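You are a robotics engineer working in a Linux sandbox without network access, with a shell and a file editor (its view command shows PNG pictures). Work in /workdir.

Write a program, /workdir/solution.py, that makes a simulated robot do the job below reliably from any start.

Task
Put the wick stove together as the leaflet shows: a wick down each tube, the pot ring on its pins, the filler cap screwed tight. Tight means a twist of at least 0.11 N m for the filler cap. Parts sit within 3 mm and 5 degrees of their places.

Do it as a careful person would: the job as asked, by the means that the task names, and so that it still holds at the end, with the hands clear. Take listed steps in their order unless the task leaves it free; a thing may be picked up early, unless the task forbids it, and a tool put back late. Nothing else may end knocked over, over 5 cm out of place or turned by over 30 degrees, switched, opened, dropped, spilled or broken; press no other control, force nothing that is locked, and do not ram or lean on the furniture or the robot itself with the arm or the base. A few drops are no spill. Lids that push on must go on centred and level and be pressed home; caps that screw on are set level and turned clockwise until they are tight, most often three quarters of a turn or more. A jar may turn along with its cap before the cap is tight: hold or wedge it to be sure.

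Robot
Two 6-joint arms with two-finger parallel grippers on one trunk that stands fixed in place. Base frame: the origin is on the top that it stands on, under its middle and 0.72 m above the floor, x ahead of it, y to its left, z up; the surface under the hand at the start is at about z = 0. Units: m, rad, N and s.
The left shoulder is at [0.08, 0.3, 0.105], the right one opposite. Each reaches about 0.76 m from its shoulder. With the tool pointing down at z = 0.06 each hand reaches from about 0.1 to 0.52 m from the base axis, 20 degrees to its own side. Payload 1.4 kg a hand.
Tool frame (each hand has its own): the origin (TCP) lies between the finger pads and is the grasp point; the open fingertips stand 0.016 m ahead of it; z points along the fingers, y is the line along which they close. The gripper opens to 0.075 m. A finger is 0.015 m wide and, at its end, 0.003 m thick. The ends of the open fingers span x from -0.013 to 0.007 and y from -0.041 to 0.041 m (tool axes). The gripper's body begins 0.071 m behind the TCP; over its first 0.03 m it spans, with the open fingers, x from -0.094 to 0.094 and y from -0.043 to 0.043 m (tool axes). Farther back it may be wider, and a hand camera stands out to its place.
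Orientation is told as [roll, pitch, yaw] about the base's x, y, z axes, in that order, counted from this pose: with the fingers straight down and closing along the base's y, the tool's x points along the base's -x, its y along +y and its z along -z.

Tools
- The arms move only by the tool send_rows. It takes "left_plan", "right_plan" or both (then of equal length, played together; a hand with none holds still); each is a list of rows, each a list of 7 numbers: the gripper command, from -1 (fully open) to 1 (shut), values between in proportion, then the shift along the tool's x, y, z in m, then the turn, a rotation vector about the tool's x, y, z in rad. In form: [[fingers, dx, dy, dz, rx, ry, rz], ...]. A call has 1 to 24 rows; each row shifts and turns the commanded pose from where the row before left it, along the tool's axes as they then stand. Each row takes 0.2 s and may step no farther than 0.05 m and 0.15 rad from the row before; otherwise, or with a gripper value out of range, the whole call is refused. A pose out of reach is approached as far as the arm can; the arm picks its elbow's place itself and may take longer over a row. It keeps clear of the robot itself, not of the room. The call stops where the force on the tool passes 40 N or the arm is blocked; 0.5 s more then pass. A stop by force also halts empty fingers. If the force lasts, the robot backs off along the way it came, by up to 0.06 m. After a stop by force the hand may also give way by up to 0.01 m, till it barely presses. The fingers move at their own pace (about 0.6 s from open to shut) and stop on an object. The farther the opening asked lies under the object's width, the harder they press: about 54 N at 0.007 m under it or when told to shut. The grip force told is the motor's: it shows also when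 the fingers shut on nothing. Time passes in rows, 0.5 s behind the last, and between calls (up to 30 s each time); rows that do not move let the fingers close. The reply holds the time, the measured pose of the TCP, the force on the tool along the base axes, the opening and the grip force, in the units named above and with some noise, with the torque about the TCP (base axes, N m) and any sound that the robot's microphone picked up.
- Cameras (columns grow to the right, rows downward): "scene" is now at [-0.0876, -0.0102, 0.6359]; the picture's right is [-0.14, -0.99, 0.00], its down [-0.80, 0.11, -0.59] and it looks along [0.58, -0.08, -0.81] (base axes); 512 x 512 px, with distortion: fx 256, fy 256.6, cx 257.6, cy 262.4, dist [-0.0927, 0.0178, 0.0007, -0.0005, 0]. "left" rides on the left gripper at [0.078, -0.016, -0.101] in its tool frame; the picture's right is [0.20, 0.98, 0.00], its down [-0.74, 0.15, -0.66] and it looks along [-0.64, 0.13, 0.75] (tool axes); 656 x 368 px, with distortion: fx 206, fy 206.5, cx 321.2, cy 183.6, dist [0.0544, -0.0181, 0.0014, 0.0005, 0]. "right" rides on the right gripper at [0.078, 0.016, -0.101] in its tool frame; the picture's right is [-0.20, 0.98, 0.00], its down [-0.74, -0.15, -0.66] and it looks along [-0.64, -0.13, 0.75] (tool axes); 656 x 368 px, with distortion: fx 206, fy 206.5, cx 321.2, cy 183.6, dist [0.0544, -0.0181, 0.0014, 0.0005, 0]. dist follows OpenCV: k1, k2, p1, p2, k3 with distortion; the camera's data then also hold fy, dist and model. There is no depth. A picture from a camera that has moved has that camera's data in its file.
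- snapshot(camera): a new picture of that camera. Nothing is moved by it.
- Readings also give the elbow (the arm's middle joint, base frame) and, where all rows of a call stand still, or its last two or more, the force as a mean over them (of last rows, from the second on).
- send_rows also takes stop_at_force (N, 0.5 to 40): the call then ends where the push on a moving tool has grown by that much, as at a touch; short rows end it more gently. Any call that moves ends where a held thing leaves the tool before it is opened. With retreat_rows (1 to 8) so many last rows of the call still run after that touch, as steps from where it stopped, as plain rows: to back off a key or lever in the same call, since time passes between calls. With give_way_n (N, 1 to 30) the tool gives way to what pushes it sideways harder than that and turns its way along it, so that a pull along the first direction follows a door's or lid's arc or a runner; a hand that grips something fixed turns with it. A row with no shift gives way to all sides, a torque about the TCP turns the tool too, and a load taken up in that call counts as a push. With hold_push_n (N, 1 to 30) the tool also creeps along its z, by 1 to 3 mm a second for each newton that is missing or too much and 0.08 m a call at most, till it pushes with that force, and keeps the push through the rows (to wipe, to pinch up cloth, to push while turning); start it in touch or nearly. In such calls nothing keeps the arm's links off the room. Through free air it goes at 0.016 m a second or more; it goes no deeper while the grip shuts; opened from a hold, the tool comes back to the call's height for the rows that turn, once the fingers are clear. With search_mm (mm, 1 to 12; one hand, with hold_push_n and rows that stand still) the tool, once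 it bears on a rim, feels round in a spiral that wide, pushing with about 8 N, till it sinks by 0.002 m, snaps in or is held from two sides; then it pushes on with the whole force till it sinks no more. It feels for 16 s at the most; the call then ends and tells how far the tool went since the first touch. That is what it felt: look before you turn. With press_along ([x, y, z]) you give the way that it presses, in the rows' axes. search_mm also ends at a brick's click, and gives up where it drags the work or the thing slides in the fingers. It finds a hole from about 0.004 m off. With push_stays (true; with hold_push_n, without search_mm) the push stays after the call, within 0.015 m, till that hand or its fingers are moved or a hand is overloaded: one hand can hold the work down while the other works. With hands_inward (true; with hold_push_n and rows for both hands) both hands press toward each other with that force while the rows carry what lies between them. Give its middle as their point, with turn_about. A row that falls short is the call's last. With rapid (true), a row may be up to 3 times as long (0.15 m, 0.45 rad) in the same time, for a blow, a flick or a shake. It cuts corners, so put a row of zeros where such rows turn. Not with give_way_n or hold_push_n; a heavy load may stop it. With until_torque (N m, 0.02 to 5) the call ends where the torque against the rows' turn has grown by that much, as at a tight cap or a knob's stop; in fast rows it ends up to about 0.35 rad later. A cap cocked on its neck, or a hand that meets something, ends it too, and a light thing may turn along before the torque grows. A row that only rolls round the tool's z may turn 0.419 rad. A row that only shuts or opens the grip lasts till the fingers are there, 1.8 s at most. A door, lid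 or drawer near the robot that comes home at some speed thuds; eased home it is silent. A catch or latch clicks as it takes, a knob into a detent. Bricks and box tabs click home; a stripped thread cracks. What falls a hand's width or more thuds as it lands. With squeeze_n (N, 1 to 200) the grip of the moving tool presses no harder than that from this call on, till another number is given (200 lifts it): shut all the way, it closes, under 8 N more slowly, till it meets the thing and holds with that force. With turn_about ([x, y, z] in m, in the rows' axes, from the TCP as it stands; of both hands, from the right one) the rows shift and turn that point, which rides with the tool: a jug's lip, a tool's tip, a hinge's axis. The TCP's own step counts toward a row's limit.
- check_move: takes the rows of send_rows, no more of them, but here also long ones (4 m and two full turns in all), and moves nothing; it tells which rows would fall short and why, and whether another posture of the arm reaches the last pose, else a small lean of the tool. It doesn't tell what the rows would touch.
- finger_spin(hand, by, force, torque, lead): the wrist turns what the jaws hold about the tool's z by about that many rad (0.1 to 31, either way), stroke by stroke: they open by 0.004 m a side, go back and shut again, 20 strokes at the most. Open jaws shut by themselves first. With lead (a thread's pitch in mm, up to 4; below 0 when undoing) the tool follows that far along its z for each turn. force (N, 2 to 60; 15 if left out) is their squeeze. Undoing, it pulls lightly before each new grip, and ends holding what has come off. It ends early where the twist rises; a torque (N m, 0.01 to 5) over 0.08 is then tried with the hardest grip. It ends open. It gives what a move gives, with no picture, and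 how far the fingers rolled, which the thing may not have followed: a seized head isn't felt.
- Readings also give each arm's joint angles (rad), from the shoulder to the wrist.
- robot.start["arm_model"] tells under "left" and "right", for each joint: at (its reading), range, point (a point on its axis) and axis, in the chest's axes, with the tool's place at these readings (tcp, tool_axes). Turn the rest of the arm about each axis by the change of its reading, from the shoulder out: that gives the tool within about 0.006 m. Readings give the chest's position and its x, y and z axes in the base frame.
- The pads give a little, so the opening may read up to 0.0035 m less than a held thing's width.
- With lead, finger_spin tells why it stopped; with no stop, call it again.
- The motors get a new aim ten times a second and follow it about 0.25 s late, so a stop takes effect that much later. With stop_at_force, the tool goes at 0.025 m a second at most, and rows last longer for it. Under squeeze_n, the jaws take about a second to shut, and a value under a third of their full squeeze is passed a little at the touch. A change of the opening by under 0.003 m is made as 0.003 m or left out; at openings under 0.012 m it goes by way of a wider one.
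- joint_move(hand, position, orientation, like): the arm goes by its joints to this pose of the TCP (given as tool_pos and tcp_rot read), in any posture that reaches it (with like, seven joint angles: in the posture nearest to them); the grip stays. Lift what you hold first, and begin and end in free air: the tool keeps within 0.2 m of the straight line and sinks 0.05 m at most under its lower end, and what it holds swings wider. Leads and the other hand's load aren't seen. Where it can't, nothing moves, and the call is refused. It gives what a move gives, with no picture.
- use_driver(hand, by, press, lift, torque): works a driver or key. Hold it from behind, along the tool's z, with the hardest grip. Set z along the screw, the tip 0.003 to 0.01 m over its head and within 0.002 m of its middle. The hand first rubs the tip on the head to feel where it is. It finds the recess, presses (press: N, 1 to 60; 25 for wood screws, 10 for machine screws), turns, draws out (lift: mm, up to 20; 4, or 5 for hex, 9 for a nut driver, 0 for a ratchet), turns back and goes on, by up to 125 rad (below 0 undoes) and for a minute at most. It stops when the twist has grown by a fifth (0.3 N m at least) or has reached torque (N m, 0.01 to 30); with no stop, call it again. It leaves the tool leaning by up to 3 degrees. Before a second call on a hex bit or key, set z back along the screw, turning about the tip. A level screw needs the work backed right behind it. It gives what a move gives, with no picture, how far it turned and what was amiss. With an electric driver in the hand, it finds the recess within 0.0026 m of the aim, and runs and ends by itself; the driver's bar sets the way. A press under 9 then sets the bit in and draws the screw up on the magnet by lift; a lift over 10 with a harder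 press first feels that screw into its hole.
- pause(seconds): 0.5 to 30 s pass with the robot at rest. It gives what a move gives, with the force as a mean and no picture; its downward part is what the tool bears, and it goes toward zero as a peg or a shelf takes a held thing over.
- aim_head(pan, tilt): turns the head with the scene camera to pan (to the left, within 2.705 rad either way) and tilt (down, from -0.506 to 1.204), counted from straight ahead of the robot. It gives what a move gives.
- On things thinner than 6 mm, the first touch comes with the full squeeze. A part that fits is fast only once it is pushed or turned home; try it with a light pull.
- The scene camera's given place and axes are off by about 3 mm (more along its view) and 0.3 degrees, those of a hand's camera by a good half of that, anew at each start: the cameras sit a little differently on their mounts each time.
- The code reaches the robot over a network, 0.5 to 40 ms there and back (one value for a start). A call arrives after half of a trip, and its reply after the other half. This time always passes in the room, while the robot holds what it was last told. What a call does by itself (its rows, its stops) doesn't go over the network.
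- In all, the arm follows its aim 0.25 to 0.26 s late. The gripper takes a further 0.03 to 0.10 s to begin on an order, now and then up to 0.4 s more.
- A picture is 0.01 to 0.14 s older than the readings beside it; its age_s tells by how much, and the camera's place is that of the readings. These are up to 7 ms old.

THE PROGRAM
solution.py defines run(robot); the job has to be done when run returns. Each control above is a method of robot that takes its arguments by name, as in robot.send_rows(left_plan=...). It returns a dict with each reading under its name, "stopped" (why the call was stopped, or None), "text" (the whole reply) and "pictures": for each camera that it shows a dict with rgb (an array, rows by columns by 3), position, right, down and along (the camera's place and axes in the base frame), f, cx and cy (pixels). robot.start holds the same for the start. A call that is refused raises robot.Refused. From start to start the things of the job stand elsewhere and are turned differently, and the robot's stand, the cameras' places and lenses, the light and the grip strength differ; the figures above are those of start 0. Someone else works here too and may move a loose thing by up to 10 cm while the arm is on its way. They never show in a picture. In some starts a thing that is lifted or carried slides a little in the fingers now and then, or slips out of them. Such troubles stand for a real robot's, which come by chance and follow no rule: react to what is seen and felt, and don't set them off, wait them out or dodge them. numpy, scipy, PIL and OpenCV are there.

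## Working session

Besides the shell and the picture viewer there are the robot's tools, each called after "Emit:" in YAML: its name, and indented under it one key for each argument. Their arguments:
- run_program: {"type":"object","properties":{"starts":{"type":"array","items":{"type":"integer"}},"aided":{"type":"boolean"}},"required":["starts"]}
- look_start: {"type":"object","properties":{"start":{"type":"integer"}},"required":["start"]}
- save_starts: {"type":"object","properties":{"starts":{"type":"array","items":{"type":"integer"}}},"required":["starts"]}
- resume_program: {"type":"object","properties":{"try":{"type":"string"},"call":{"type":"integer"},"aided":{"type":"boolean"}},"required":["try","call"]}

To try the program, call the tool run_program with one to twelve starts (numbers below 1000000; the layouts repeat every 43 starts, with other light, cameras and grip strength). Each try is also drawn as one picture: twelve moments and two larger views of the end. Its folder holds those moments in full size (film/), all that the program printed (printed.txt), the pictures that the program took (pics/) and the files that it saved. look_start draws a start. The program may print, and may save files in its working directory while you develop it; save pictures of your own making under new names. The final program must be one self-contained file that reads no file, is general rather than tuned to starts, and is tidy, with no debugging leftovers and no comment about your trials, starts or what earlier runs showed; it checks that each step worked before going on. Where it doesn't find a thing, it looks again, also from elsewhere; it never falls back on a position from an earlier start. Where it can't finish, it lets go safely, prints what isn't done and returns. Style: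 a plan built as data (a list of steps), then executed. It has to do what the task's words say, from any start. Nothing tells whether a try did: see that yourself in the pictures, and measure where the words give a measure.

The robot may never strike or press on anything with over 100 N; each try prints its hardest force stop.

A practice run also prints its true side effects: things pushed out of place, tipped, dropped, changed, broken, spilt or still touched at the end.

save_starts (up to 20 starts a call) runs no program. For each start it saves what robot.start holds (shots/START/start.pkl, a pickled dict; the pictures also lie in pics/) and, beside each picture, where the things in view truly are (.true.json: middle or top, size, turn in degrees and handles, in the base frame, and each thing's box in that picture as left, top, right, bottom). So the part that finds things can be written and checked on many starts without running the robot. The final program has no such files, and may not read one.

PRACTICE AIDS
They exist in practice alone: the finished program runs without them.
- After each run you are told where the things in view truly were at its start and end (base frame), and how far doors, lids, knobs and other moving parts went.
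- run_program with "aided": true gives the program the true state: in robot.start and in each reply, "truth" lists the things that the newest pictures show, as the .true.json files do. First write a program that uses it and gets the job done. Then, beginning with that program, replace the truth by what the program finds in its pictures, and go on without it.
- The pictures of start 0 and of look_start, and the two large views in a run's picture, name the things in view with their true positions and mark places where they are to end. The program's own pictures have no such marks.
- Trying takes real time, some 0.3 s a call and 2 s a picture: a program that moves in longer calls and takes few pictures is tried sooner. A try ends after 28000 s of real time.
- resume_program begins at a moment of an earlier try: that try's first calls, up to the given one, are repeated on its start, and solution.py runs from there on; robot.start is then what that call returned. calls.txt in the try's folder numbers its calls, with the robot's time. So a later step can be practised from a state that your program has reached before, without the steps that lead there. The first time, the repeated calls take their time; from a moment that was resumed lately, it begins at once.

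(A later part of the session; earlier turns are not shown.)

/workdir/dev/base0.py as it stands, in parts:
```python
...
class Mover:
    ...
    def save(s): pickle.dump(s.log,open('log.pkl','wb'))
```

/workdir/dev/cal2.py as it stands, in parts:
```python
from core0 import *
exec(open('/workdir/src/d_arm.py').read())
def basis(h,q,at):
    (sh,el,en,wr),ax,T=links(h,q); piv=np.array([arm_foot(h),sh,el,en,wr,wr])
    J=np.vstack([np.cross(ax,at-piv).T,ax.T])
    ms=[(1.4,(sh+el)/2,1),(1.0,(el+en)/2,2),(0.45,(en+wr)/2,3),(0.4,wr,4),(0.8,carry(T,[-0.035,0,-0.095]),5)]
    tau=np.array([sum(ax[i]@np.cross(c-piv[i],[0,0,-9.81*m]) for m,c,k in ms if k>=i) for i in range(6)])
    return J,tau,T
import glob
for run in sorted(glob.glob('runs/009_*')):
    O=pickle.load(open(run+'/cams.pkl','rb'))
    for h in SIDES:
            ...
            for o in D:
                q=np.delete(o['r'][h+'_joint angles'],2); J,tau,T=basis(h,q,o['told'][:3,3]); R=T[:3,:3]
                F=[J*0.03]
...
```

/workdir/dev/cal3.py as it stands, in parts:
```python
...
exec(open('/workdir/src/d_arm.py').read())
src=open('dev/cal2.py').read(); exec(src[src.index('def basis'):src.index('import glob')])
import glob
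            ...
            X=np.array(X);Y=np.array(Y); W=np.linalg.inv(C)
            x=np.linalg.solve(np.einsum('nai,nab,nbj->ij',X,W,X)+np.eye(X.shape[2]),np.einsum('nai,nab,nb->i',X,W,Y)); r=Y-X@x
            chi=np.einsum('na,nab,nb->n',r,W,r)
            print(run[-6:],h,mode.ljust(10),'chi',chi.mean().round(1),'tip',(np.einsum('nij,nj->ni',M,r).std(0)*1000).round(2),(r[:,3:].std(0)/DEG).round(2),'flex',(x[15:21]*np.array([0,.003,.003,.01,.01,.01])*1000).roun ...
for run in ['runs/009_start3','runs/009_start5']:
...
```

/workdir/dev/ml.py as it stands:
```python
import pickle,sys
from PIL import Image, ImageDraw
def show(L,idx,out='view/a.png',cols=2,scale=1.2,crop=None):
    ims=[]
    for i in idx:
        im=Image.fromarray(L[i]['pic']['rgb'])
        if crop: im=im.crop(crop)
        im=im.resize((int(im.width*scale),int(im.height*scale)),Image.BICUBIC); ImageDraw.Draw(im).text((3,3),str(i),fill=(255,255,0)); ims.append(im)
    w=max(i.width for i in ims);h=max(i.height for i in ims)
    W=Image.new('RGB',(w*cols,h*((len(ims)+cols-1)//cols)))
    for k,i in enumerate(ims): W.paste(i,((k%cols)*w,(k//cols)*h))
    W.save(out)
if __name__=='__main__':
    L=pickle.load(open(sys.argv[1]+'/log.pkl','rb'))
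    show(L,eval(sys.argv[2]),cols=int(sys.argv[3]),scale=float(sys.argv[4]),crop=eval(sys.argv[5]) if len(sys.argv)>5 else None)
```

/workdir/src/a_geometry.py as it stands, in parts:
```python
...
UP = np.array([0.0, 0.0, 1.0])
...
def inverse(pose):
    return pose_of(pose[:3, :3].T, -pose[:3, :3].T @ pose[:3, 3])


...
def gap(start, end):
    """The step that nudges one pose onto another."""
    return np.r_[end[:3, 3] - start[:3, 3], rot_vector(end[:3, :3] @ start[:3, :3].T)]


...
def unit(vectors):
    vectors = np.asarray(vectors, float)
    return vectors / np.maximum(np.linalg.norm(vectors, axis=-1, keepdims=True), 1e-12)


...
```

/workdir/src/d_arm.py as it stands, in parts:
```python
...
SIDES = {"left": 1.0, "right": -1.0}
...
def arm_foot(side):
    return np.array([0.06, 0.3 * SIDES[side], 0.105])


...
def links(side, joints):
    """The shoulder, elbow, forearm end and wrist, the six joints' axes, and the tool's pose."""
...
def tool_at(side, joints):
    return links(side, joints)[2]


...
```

```bash
cd /workdir; cat > dev/cal4.py <<'EOF'
from core0 import *
exec(open('/workdir/src/d_arm.py').read())
src=open('dev/cal2.py').read(); exec(src[src.index('def basis'):src.index('import glob')])
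import glob
for mode in ['base','dir','flex','gain','sincos','sincos2','geom','geom+gain','nonlin','nonlin+dir','nonlin+dir+flex','nonlin+dir+gain','nonlin+dir+geom','nonlin+dir+sincos']:
  ev=0; tips=[]; xs=[]
  for run in sorted(glob.glob('runs/009_*')):
    O=pickle.load(open(run+'/cams.pkl','rb'))
    for h in SIDES:
        D=[o for o in O if o['h']==h][:26]; x0=np.zeros(6)
        for it in range(3 if 'nonlin' in mode else 1):
            X=[];Y=[];qp=None;C=[];M=[]
            for o in D:
                q=np.delete(o['r'][h+'_joint angles'],2); told=tool_at(h,q+x0)@inverse(tool_at(h,q))@o['told']
                J,tau,T=basis(h,q+x0,told[:3,3]); R=T[:3,:3]
                F=[J*np.array([.015,.01,.01,.05,.05,.06]),np.block([[R*0.002,0*R],[0*R,R*0.003]]), np.eye(6)[:,:3]*0.0005]
                if 'flex' in mode: F+=[J*tau*np.array([0,.003,.003,.01,.01,.01])]
                if 'dir' in mode: F+=[J*(np.sign(q-qp) if qp is not None else 0)*0.001]
                if 'gain' in mode: F+=[J*(q-[0.5,0,1.4,1.2,1.5,0])*0.005]
                if 'sincos' in mode: F+=[J*np.sin(q)*0.005,J*np.cos(q)*0.005]
                if 'sincos2' in mode: F+=[J*np.sin(2*q)*0.003,J*np.cos(2*q)*0.003]
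                if 'geom' in mode:
                    pts,ax,_=links(h,q)
                    for k,(p,a,b) in enumerate([(arm_foot(h),UP,np.array([0,1.,0])),(pts[0],ax[1],UP),(pts[1],ax[1],unit(pts[1]-pts[0])),(pts[2],ax[1],unit(pts[2]-pts[1])),(pts[3],ax[3],ax[4]),(pts[3],ax[4],ax[5])]):
                        B=np.c_[a,b,np.cross(a,b)]; F+=[np.vstack([B,0*B])*0.0007,np.vstack([np.cross(B.T,told[:3,3]-p).T,B])*0.003]
                qp=q; X.append(np.hstack(F)); Y.append(gap(told,o['cam'])+J@x0); C.append(4*np.linalg.inv(o['A'])+J@J.T*0.001**2)
                d=T[:3,3]+0.04*T[:3,2]-told[:3,3]; M.append(np.c_[np.eye(3),np.cross(np.eye(3),d).T])
            X=np.array(X);Y=np.array(Y); W=np.linalg.inv(C); H=np.einsum('nai,nab,nbj->ij',X,W,X)+np.eye(X.shape[2])
            x=np.linalg.solve(H,np.einsum('nai,nab,nb->i',X,W,Y)); r=Y-X@x; x0=x[:6]*np.array([.015,.01,.01,.05,.05,.06])
        ev+=np.einsum('na,nab,nb->',r,W,r)+x@x+np.linalg.slogdet(H)[1]; tips.append(np.einsum('nij,nj->ni',M,r).std()*1000); xs.append(x)
  print(mode.ljust(18),round(ev),np.round(tips,2))
  if mode in('nonlin+dir+flex','nonlin+dir+gain'): print(np.array(xs).round(1))
EOF
python3 dev/cal4.py
```

```text
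base               5553 [0.84 1.15 1.1  1.04 0.98 0.89]
dir                5367 [0.83 1.1  1.05 1.01 0.98 0.78]
flex               5247 [0.79 1.14 1.01 1.05 0.99 0.82]
gain               4861 [0.76 1.05 1.01 0.95 0.91 0.84]
sincos             4796 [0.74 1.02 1.03 0.92 0.91 0.83]
sincos2            4738 [0.74 1.   1.03 0.91 0.91 0.84]
geom               2682 [0.49 0.54 0.73 0.5  0.68 0.67]
geom+gain          2528 [0.45 0.53 0.64 0.46 0.65 0.64]
nonlin             5442 [0.84 1.14 1.03 1.03 0.94 0.9 ]
nonlin+dir         5253 [0.83 1.1  1.   1.   0.94 0.78]
nonlin+dir+flex    4964 [0.78 1.09 0.92 0.99 0.95 0.68]
[[  0.5   0.2   0.4  -0.1   0.2  -1.3   1.2  -0.1  -1.4  -0.9  -0.3   0.   -5.7  -6.1  -0.7   0.    0.2  -0.4   0.4  -0.    1.8  -1.   -0.   -0.3   0.3  -0.6  -0.1]
 [  0.4   1.    1.9  -0.1   0.5   2.   -0.9   0.9  -1.6  -0.4  -1.5  -0.1  -7.3  -1.3  -4.4   0.   -0.3  -1.6  -0.   -2.3  -2.   -1.3   0.4   1.    0.5  -0.9  -0.6]
 [ -1.9   0.8   1.2   1.1  -1.1   0.1   0.1   0.5  -0.3  -1.3  -1.7  -0.1  19.1   4.4  -2.1   0.   -0.   -0.7   1.1   0.4   1.2  -1.8  -0.7  -0.4   0.4   0.   -0.5]
 [  0.2  -0.8   2.   -1.    0.   -1.1  -1.5  -0.1  -0.4   0.3  -2.1  -0.1 -20.3   8.3  -0.6   0.    0.2  -1.    0.1  -0.    0.3  -1.5   0.2   0.7   0.4   0.5  -0.5]
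 [  1.7  -1.4  -0.2  -1.2   1.1  -0.8  -0.8   0.8  -0.6  -0.4  -1.3  -0.1 -26.2  -9.5  -4.1   0.    0.3   0.5  -0.7  -1.3   2.2  -0.5  -0.9  -1.5   0.2  -0.5  -1.5]
 [  0.3   1.8  -0.4   0.8   0.8  -0.    0.7   0.4  -0.3   0.9  -0.6  -0.1   7.8   1.3   1.4   0.   -0.2  -0.5   1.1   0.5  -0.4  -2.1   0.2   0.1   0.5  -0.9   0.6]]
nonlin+dir+gain    4586 [0.73 0.95 0.93 0.87 0.84 0.73]
[[  0.5   0.2   0.   -0.    0.2  -1.3   1.3  -0.1  -1.5  -0.9  -0.2   0.   -4.9  -6.5  -0.6  -1.6   0.1  -0.1   0.4  -0.9   0.2   0.9   0.5  -0.9  -1.2   0.4  -0.3]
 [  0.5  -0.3   0.9  -0.2   0.6   2.   -0.7   0.7  -2.1  -0.7  -0.8  -0.1  -4.2   0.7  -2.4  -1.7   0.3   1.1  -0.3  -1.4  -0.3   2.1  -1.7  -2.7  -0.    3.1  -0.1]
 [ -1.8   0.5   0.5   1.2  -1.1   0.1   0.1   0.5  -0.6  -1.5  -1.8  -0.1  19.5   4.   -1.7  -1.5  -0.7   0.    0.    0.3  -0.   -0.4  -1.3  -1.8  -1.5  -0.6  -0.3]
 [  0.3  -1.2   1.6  -1.1   0.1  -1.1  -1.3  -0.2  -0.7   0.1  -1.7  -0.1 -18.    9.6   0.7  -1.8   0.3   0.9  -0.1   0.1  -0.1   1.7   0.3  -2.2  -0.9   0.9  -0.2]
 [  1.7  -1.5   1.6  -1.5   1.2  -0.8  -0.5   0.8  -0.9   0.2  -0.9  -0.1 -25.  -11.1  -2.5  -1.6  -0.1  -0.4   0.2  -1.1  -1.    1.3   1.   -1.4   0.2   1.9  -0.5]
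 [  0.4   1.5  -1.1   0.9   0.8  -0.    0.6   0.4  -0.5   0.8  -0.9  -0.1   8.1   1.2   1.4  -1.9  -0.1  -0.1   0.4  -0.7   0.4  -0.7  -1.3  -0.8  -1.4  -0.5   0.1]]
nonlin+dir+geom    2520 [0.46 0.46 0.67 0.43 0.6  0.52]
nonlin+dir+sincos  4523 [0.71 0.93 0.95 0.85 0.82 0.72]
```

```bash
cd /workdir; sed -i 's/np.eye(6)\[:,:3\]\*0.0005/np.eye(6)[:,:3]*0.015/' dev/cal4.py; sed -i "s/'nonlin+dir+gain'): print/'nonlin+dir'): print/" dev/cal4.py; python3 dev/cal4.py
```

```text
base               2951 [0.8  1.13 0.85 0.87 0.83 0.82]
dir                2831 [0.79 1.06 0.81 0.81 0.8  0.72]
flex               2705 [0.76 1.1  0.8  0.87 0.81 0.78]
gain               2524 [0.74 1.02 0.74 0.82 0.73 0.79]
sincos             2494 [0.73 1.   0.74 0.8  0.73 0.79]
sincos2            2496 [0.72 0.98 0.73 0.78 0.71 0.78]
geom               1871 [0.5  0.53 0.61 0.51 0.67 0.57]
geom+gain          1756 [0.44 0.52 0.54 0.48 0.62 0.57]
nonlin             2849 [0.8  1.12 0.78 0.85 0.72 0.81]
nonlin+dir         2734 [0.79 1.06 0.75 0.8  0.7  0.71]
[[ 0.2  0.8 -1.3  0.2  0.2 -1.4  1.3  0.  -2.1 -1.  -0.3  0.  -0.2 -0.3 -0.2 -0.9  0.3 -0.2  0.  -0.3 -0.3]
 [ 0.1  1.1 -2.5  0.2  0.4  1.9 -1.   0.8 -0.6 -0.4 -0.9 -0.1 -0.3 -0.  -0.2 -1.5 -1.   0.9  0.6 -0.3 -0.3]
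 [-1.4  0.3 -1.1  1.5 -1.   0.2 -0.   0.4 -1.7 -1.6 -1.8 -0.1  0.9  0.1 -0.4 -1.2  0.1 -0.5  0.4  0.1 -0.7]
 [-0.3  0.2 -0.9 -0.8 -0.1 -1.2 -1.7 -0.4  0.4  0.2 -1.7 -0.  -0.9  0.3 -0.1 -1.7  0.2  0.5  0.1 -0.1 -0.3]
 [ 0.9 -0.5 -0.4 -1.3  1.  -0.9 -0.9  1.1  1.   0.1 -1.1 -0.1 -1.2 -0.4 -0.1 -0.9 -0.2 -0.7  0.1 -0.3 -1.1]
 [ 0.7  0.1 -0.1  1.   0.9  0.1  0.6  0.4 -1.4  0.7 -1.1 -0.1  0.6  0.2 -0.1 -1.7  0.  -0.6 -0.2 -0.7  0.2]]
nonlin+dir+flex    2501 [0.75 1.03 0.69 0.78 0.7  0.67]
[[ 0.2  0.5 -0.1  0.1  0.2 -1.4  1.3  0.  -2.  -0.9 -0.3  0.  -0.2 -0.3 -0.1  0.   0.1 -0.5  0.3 -0.1  1.7 -0.8  0.  -0.   0.  -0.2 -0.1]
 [ 0.3  2.1 -1.3  0.3  0.5  1.9 -1.   0.7 -1.6 -0.5 -1.4 -0.1 -0.3 -0.  -0.4  0.  -0.5 -1.1 -0.5 -2.3 -2.  -1.4  0.3  0.9  0.3 -1.1 -0.5]
 [-1.4 -0.2 -0.1  1.4 -1.   0.2  0.1  0.4 -1.5 -1.4 -1.7 -0.1  0.9  0.1 -0.4  0.   0.2 -0.3  0.5  0.3  1.6 -1.1 -0.2 -0.4  0.6  0.3 -0.5]
 [-0.3  0.1  0.3 -0.9 -0.1 -1.2 -1.7 -0.4  0.4  0.1 -1.7 -0.  -0.9  0.3 -0.   0.  -0.  -0.6  0.1 -0.  -0.3 -1.7  0.3  0.5  0.1 -0.1 -0.3]
 [ 1.  -0.8 -1.5 -1.3  1.  -0.9 -0.9  1.1  0.5 -0.3 -1.2 -0.1 -1.2 -0.4 -0.1  0.   0.2  1.  -0.4 -1.4  1.3 -0.7 -1.1 -0.9  0.1 -0.7 -1. ]
 [ 0.6  0.2  0.5  0.9  0.9  0.1  0.6  0.4 -1.1  0.8 -0.8 -0.1  0.5  0.2 -0.1  0.  -0.  -0.4  0.7  0.7 -0.2 -1.7  0.2 -0.3  0.2 -0.5  0.2]]
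nonlin+dir+gain    2288 [0.7  0.93 0.62 0.72 0.6  0.67]
nonlin+dir+geom    1711 [0.47 0.45 0.55 0.42 0.58 0.42]
nonlin+dir+sincos  2252 [0.69 0.91 0.61 0.71 0.58 0.67]
```

```bash
cd /workdir; sed -i "s/^for mode in .*/for mode in ['nonlin+dir+geom','nonlin+dir+geom+flex','nonlin+dir+geom+gain','nonlin+dir+geom+sincos']:/; s/if mode in('nonlin+dir+flex','nonlin+dir'): print(np.array(xs).round(1))/if mode=='nonlin+dir+geom': print(np.array(xs)[:,:21].round(1)); print(np.array(xs)[:,21:].round(1))/" dev/cal4.py; python3 dev/cal4.py; python3 -c "
import pickle
for s in (3,5):
  S=pickle.load(open(f'shots/{s}/start.pkl','rb')); print(S['arm_model']['left'])"
```

```text
nonlin+dir+geom    1711 [0.47 0.45 0.55 0.42 0.58 0.42]
[[-0.1  0.9 -0.3 -0.  -0.  -1.4  1.3  0.2 -1.5 -0.8 -0.3  0.  -0.1 -0.2 -0.1 -1.3  0.1 -0.2  0.  -0.8 -0.4]
 [ 0.1  1.1  0.1 -0.1  0.3  2.  -0.9  0.5 -0.8 -1.1 -0.2 -0.  -0.1 -0.2 -0.1 -1.6  0.3 -0.1 -0.2 -0.8 -0.5]
 [-1.4  0.3 -0.   1.3 -1.1  0.2  0.   0.5 -1.4 -1.4 -1.6 -0.1  1.   0.2 -0.3 -1.5  0.2 -0.1  0.2 -0.1 -0.6]
 [-0.3 -0.3  0.6 -1.  -0.2 -1.2 -1.6 -0.5  0.3 -0.2 -1.5 -0.  -0.8  0.2  0.1 -1.7  0.7 -0.2 -0.2 -0.2 -0.5]
 [ 1.1 -0.   0.6 -1.4  1.  -0.9 -1.   1.1  0.5  0.1 -0.5 -0.1 -1.1 -0.4  0.  -1.2  0.5 -0.7 -0.1 -0.4 -1. ]
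 [ 0.5  0.2  0.3  0.9  0.7  0.1  0.8  0.2 -1.3  0.5 -1.1 -0.   0.7  0.1 -0.2 -1.9  0.  -0.2 -0.3 -0.8  0.1]]
[[-0.  -0.   0.   0.  -3.3 -0.9 -0.3 -0.  -0.1  0.3  0.1  0.5 -0.3  0.3  0.3 -0.1 -0.2  0.7 -0.3 -0.5 -0.1 -0.  -0.3  0.6 -0.3 -0.3 -0.5 -0.1 -0.  -0.6 -0.3  0.5 -0.2 -0.  -0.1 -0.5]
 [-0.  -0.   0.   0.  -6.3  0.1  0.1 -0.   0.1  0.3  0.   0.2  0.1 -1.   0.2  0.1  0.2 -0.7  0.1 -0.2  0.   0.   0.2 -0.8  0.1  0.2  0.1 -0.1  0.  -0.4  0.2 -0.2 -1.3  0.   0.   0.6]
 [-0.   0.  -0.   0.3 -1.4 -1.1 -0.5 -0.  -0.6  0.1  0.3  0.2 -0.5 -0.6  0.1 -0.   0.5  0.7 -0.5 -0.3 -0.1  0.1 -0.5  0.3 -0.5 -0.1 -1.2  0.1 -0.  -0.2 -0.1  0.5 -0.1 -0.   0.1 -0.1]
 [ 0.   0.   0.  -0.1 -1.9  1.6  0.1  0.  -0.2 -0.1 -0.1  0.2  0.1 -0.8 -0.2  0.2 -0.3 -0.4  0.1  0.4  0.2 -0.1 -0.1 -0.5  0.1 -0.3  0.   0.  -0.  -0.5 -0.3  0.1 -1.4 -0.  -0.1  0.6]
 [ 0.  -0.   0.1 -0.2 -2.4  1.3 -0.3  0.  -0.7 -0.  -0.2 -0.2 -0.3 -1.  -0.1  0.2  1.5  0.6 -0.3  0.4  0.2 -0.1 -0.3  0.2 -0.3 -0.4 -0.6 -0.2  0.1  0.9 -0.4 -0.2  0.   0.1 -0.3  1.3]
 [-0.   0.  -0.   0.1 -2.9  1.   0.3 -0.  -0.1  0.1  0.1 -0.3  0.3  0.1 -0.   0.1 -1.1 -0.2  0.3 -0.3  0.   0.1  0.1 -0.3  0.3 -0.6  0.2  0.2  0.   0.3 -0.6 -0.4 -1.2  0.  -0.   0.2]]
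nonlin+dir+geom+flex 1624 [0.41 0.43 0.48 0.38 0.55 0.41]
nonlin+dir+geom+gain 1628 [0.4  0.44 0.45 0.39 0.54 0.4 ]
nonlin+dir+geom+sincos 1636 [0.4  0.44 0.44 0.38 0.52 0.4 ]
{'at': [0.00628, 0.4475, 0.0, 1.33046, 1.38213, 1.56539, 0.0082], 'range': [[-2.58309, 3.01942], [-1.53589, 2.05949], [0.0, 0.0], [0.03491, 3.05433], [-1.53589, 1.53589], [0.03491, 3.10669], [-2.05949, 2.05949]], 'point': [[0.06, 0.3, -0.0409], [0.08, 0.2999, 0.0], [0.08, 0.2999, 0.0], [0.1943, 0.2991, 0.238], [0.4463, 0.2976, 0.2464], [0.4845, 0.2974, 0.1716], [0.4443, 0.2974, 0.1371]], 'axis': [[0.0, 0.0, -1.0], [0.0062, 1.0, 0.0], [0.0, 0.0, 0.0], [0.0062, 1.0, 0.0], [0.0062, 1.0, 0.0], [0.9998, -0.0062, -0.0185], [0.0185, 0.0054, 0.9998]], 'slides': [False, False, False, False, False, False, False], 'tcp': [0.3979, 0.2966, 0.0069], 'tool_axes': [[-0.9998, -0.002, 0.0185], [-0.0021, 1.0, -0.0053], [-0.0185, -0.0054, -0.9998]]}
{'at': [0.00681, 0.44715, 0.0, 1.34181, 1.36537, 1.56434, 0.00628], 'range': [[-2.58309, 3.01942], [-1.53589, 2.05949], [0.0, 0.0], [0.03491, 3.05433], [-1.53589, 1.53589], [0.03491, 3.10669], [-2.05949, 2.05949]], 'point': [[0.06, 0.3, -0.0409], [0.08, 0.2998, 0.0], [0.08, 0.2998, 0.0], [0.1941, 0.2991, 0.2381], [0.4463, 0.2974, 0.2436], [0.4849, 0.2971, 0.1691], [0.4449, 0.2972, 0.1343]], 'axis': [[0.0, 0.0, -1.0], [0.0067, 1.0, 0.0], [0.0, 0.0, 0.0], [0.0067, 1.0, 0.0], [0.0067, 1.0, 0.0], [0.9999, -0.0067, -0.0128], [0.0128, 0.0063, 0.9999]], 'slides': [False, False, False, False, False, False, False], 'tcp': [0.3992, 0.2964, 0.0039], 'tool_axes': [[-0.9999, 0.0004, 0.0128], [0.0003, 1.0, -0.0063], [-0.0128, -0.0063, -0.9999]]}
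```

```bash
cd /workdir; python3 - <<'EOF'
from PIL import Image
ims=[Image.open(f'shots/{s}/pics/000_scene.png').crop((60,120,460,380)) for s in range(0,20)]
W=Image.new('RGB',(1600,1300))
for k,i in enumerate(ims): W.paste(i,((k%4)*400,(k//4)*260))
W.save('view/a.png')
EOF
python3 dev/ml.py runs/006_start4 "[16,20,24,39,40,43,47,49]" 4 2.6 "(230,0,430,170)" >/dev/null; cp view/a.png view/b.png; python3 - <<'EOF'
from PIL import Image
ims=[Image.open(f'/workdir/shots/{s}/pics/000_scene.png').crop((60,120,460,380)) for s in range(0,20)]
W=Image.new('RGB',(1600,1300))
for k,i in enumerate(ims): W.paste(i,((k%4)*400,(k//4)*260))
W.save('/workdir/view/a.png')
EOF
```

```text
(no output)
```

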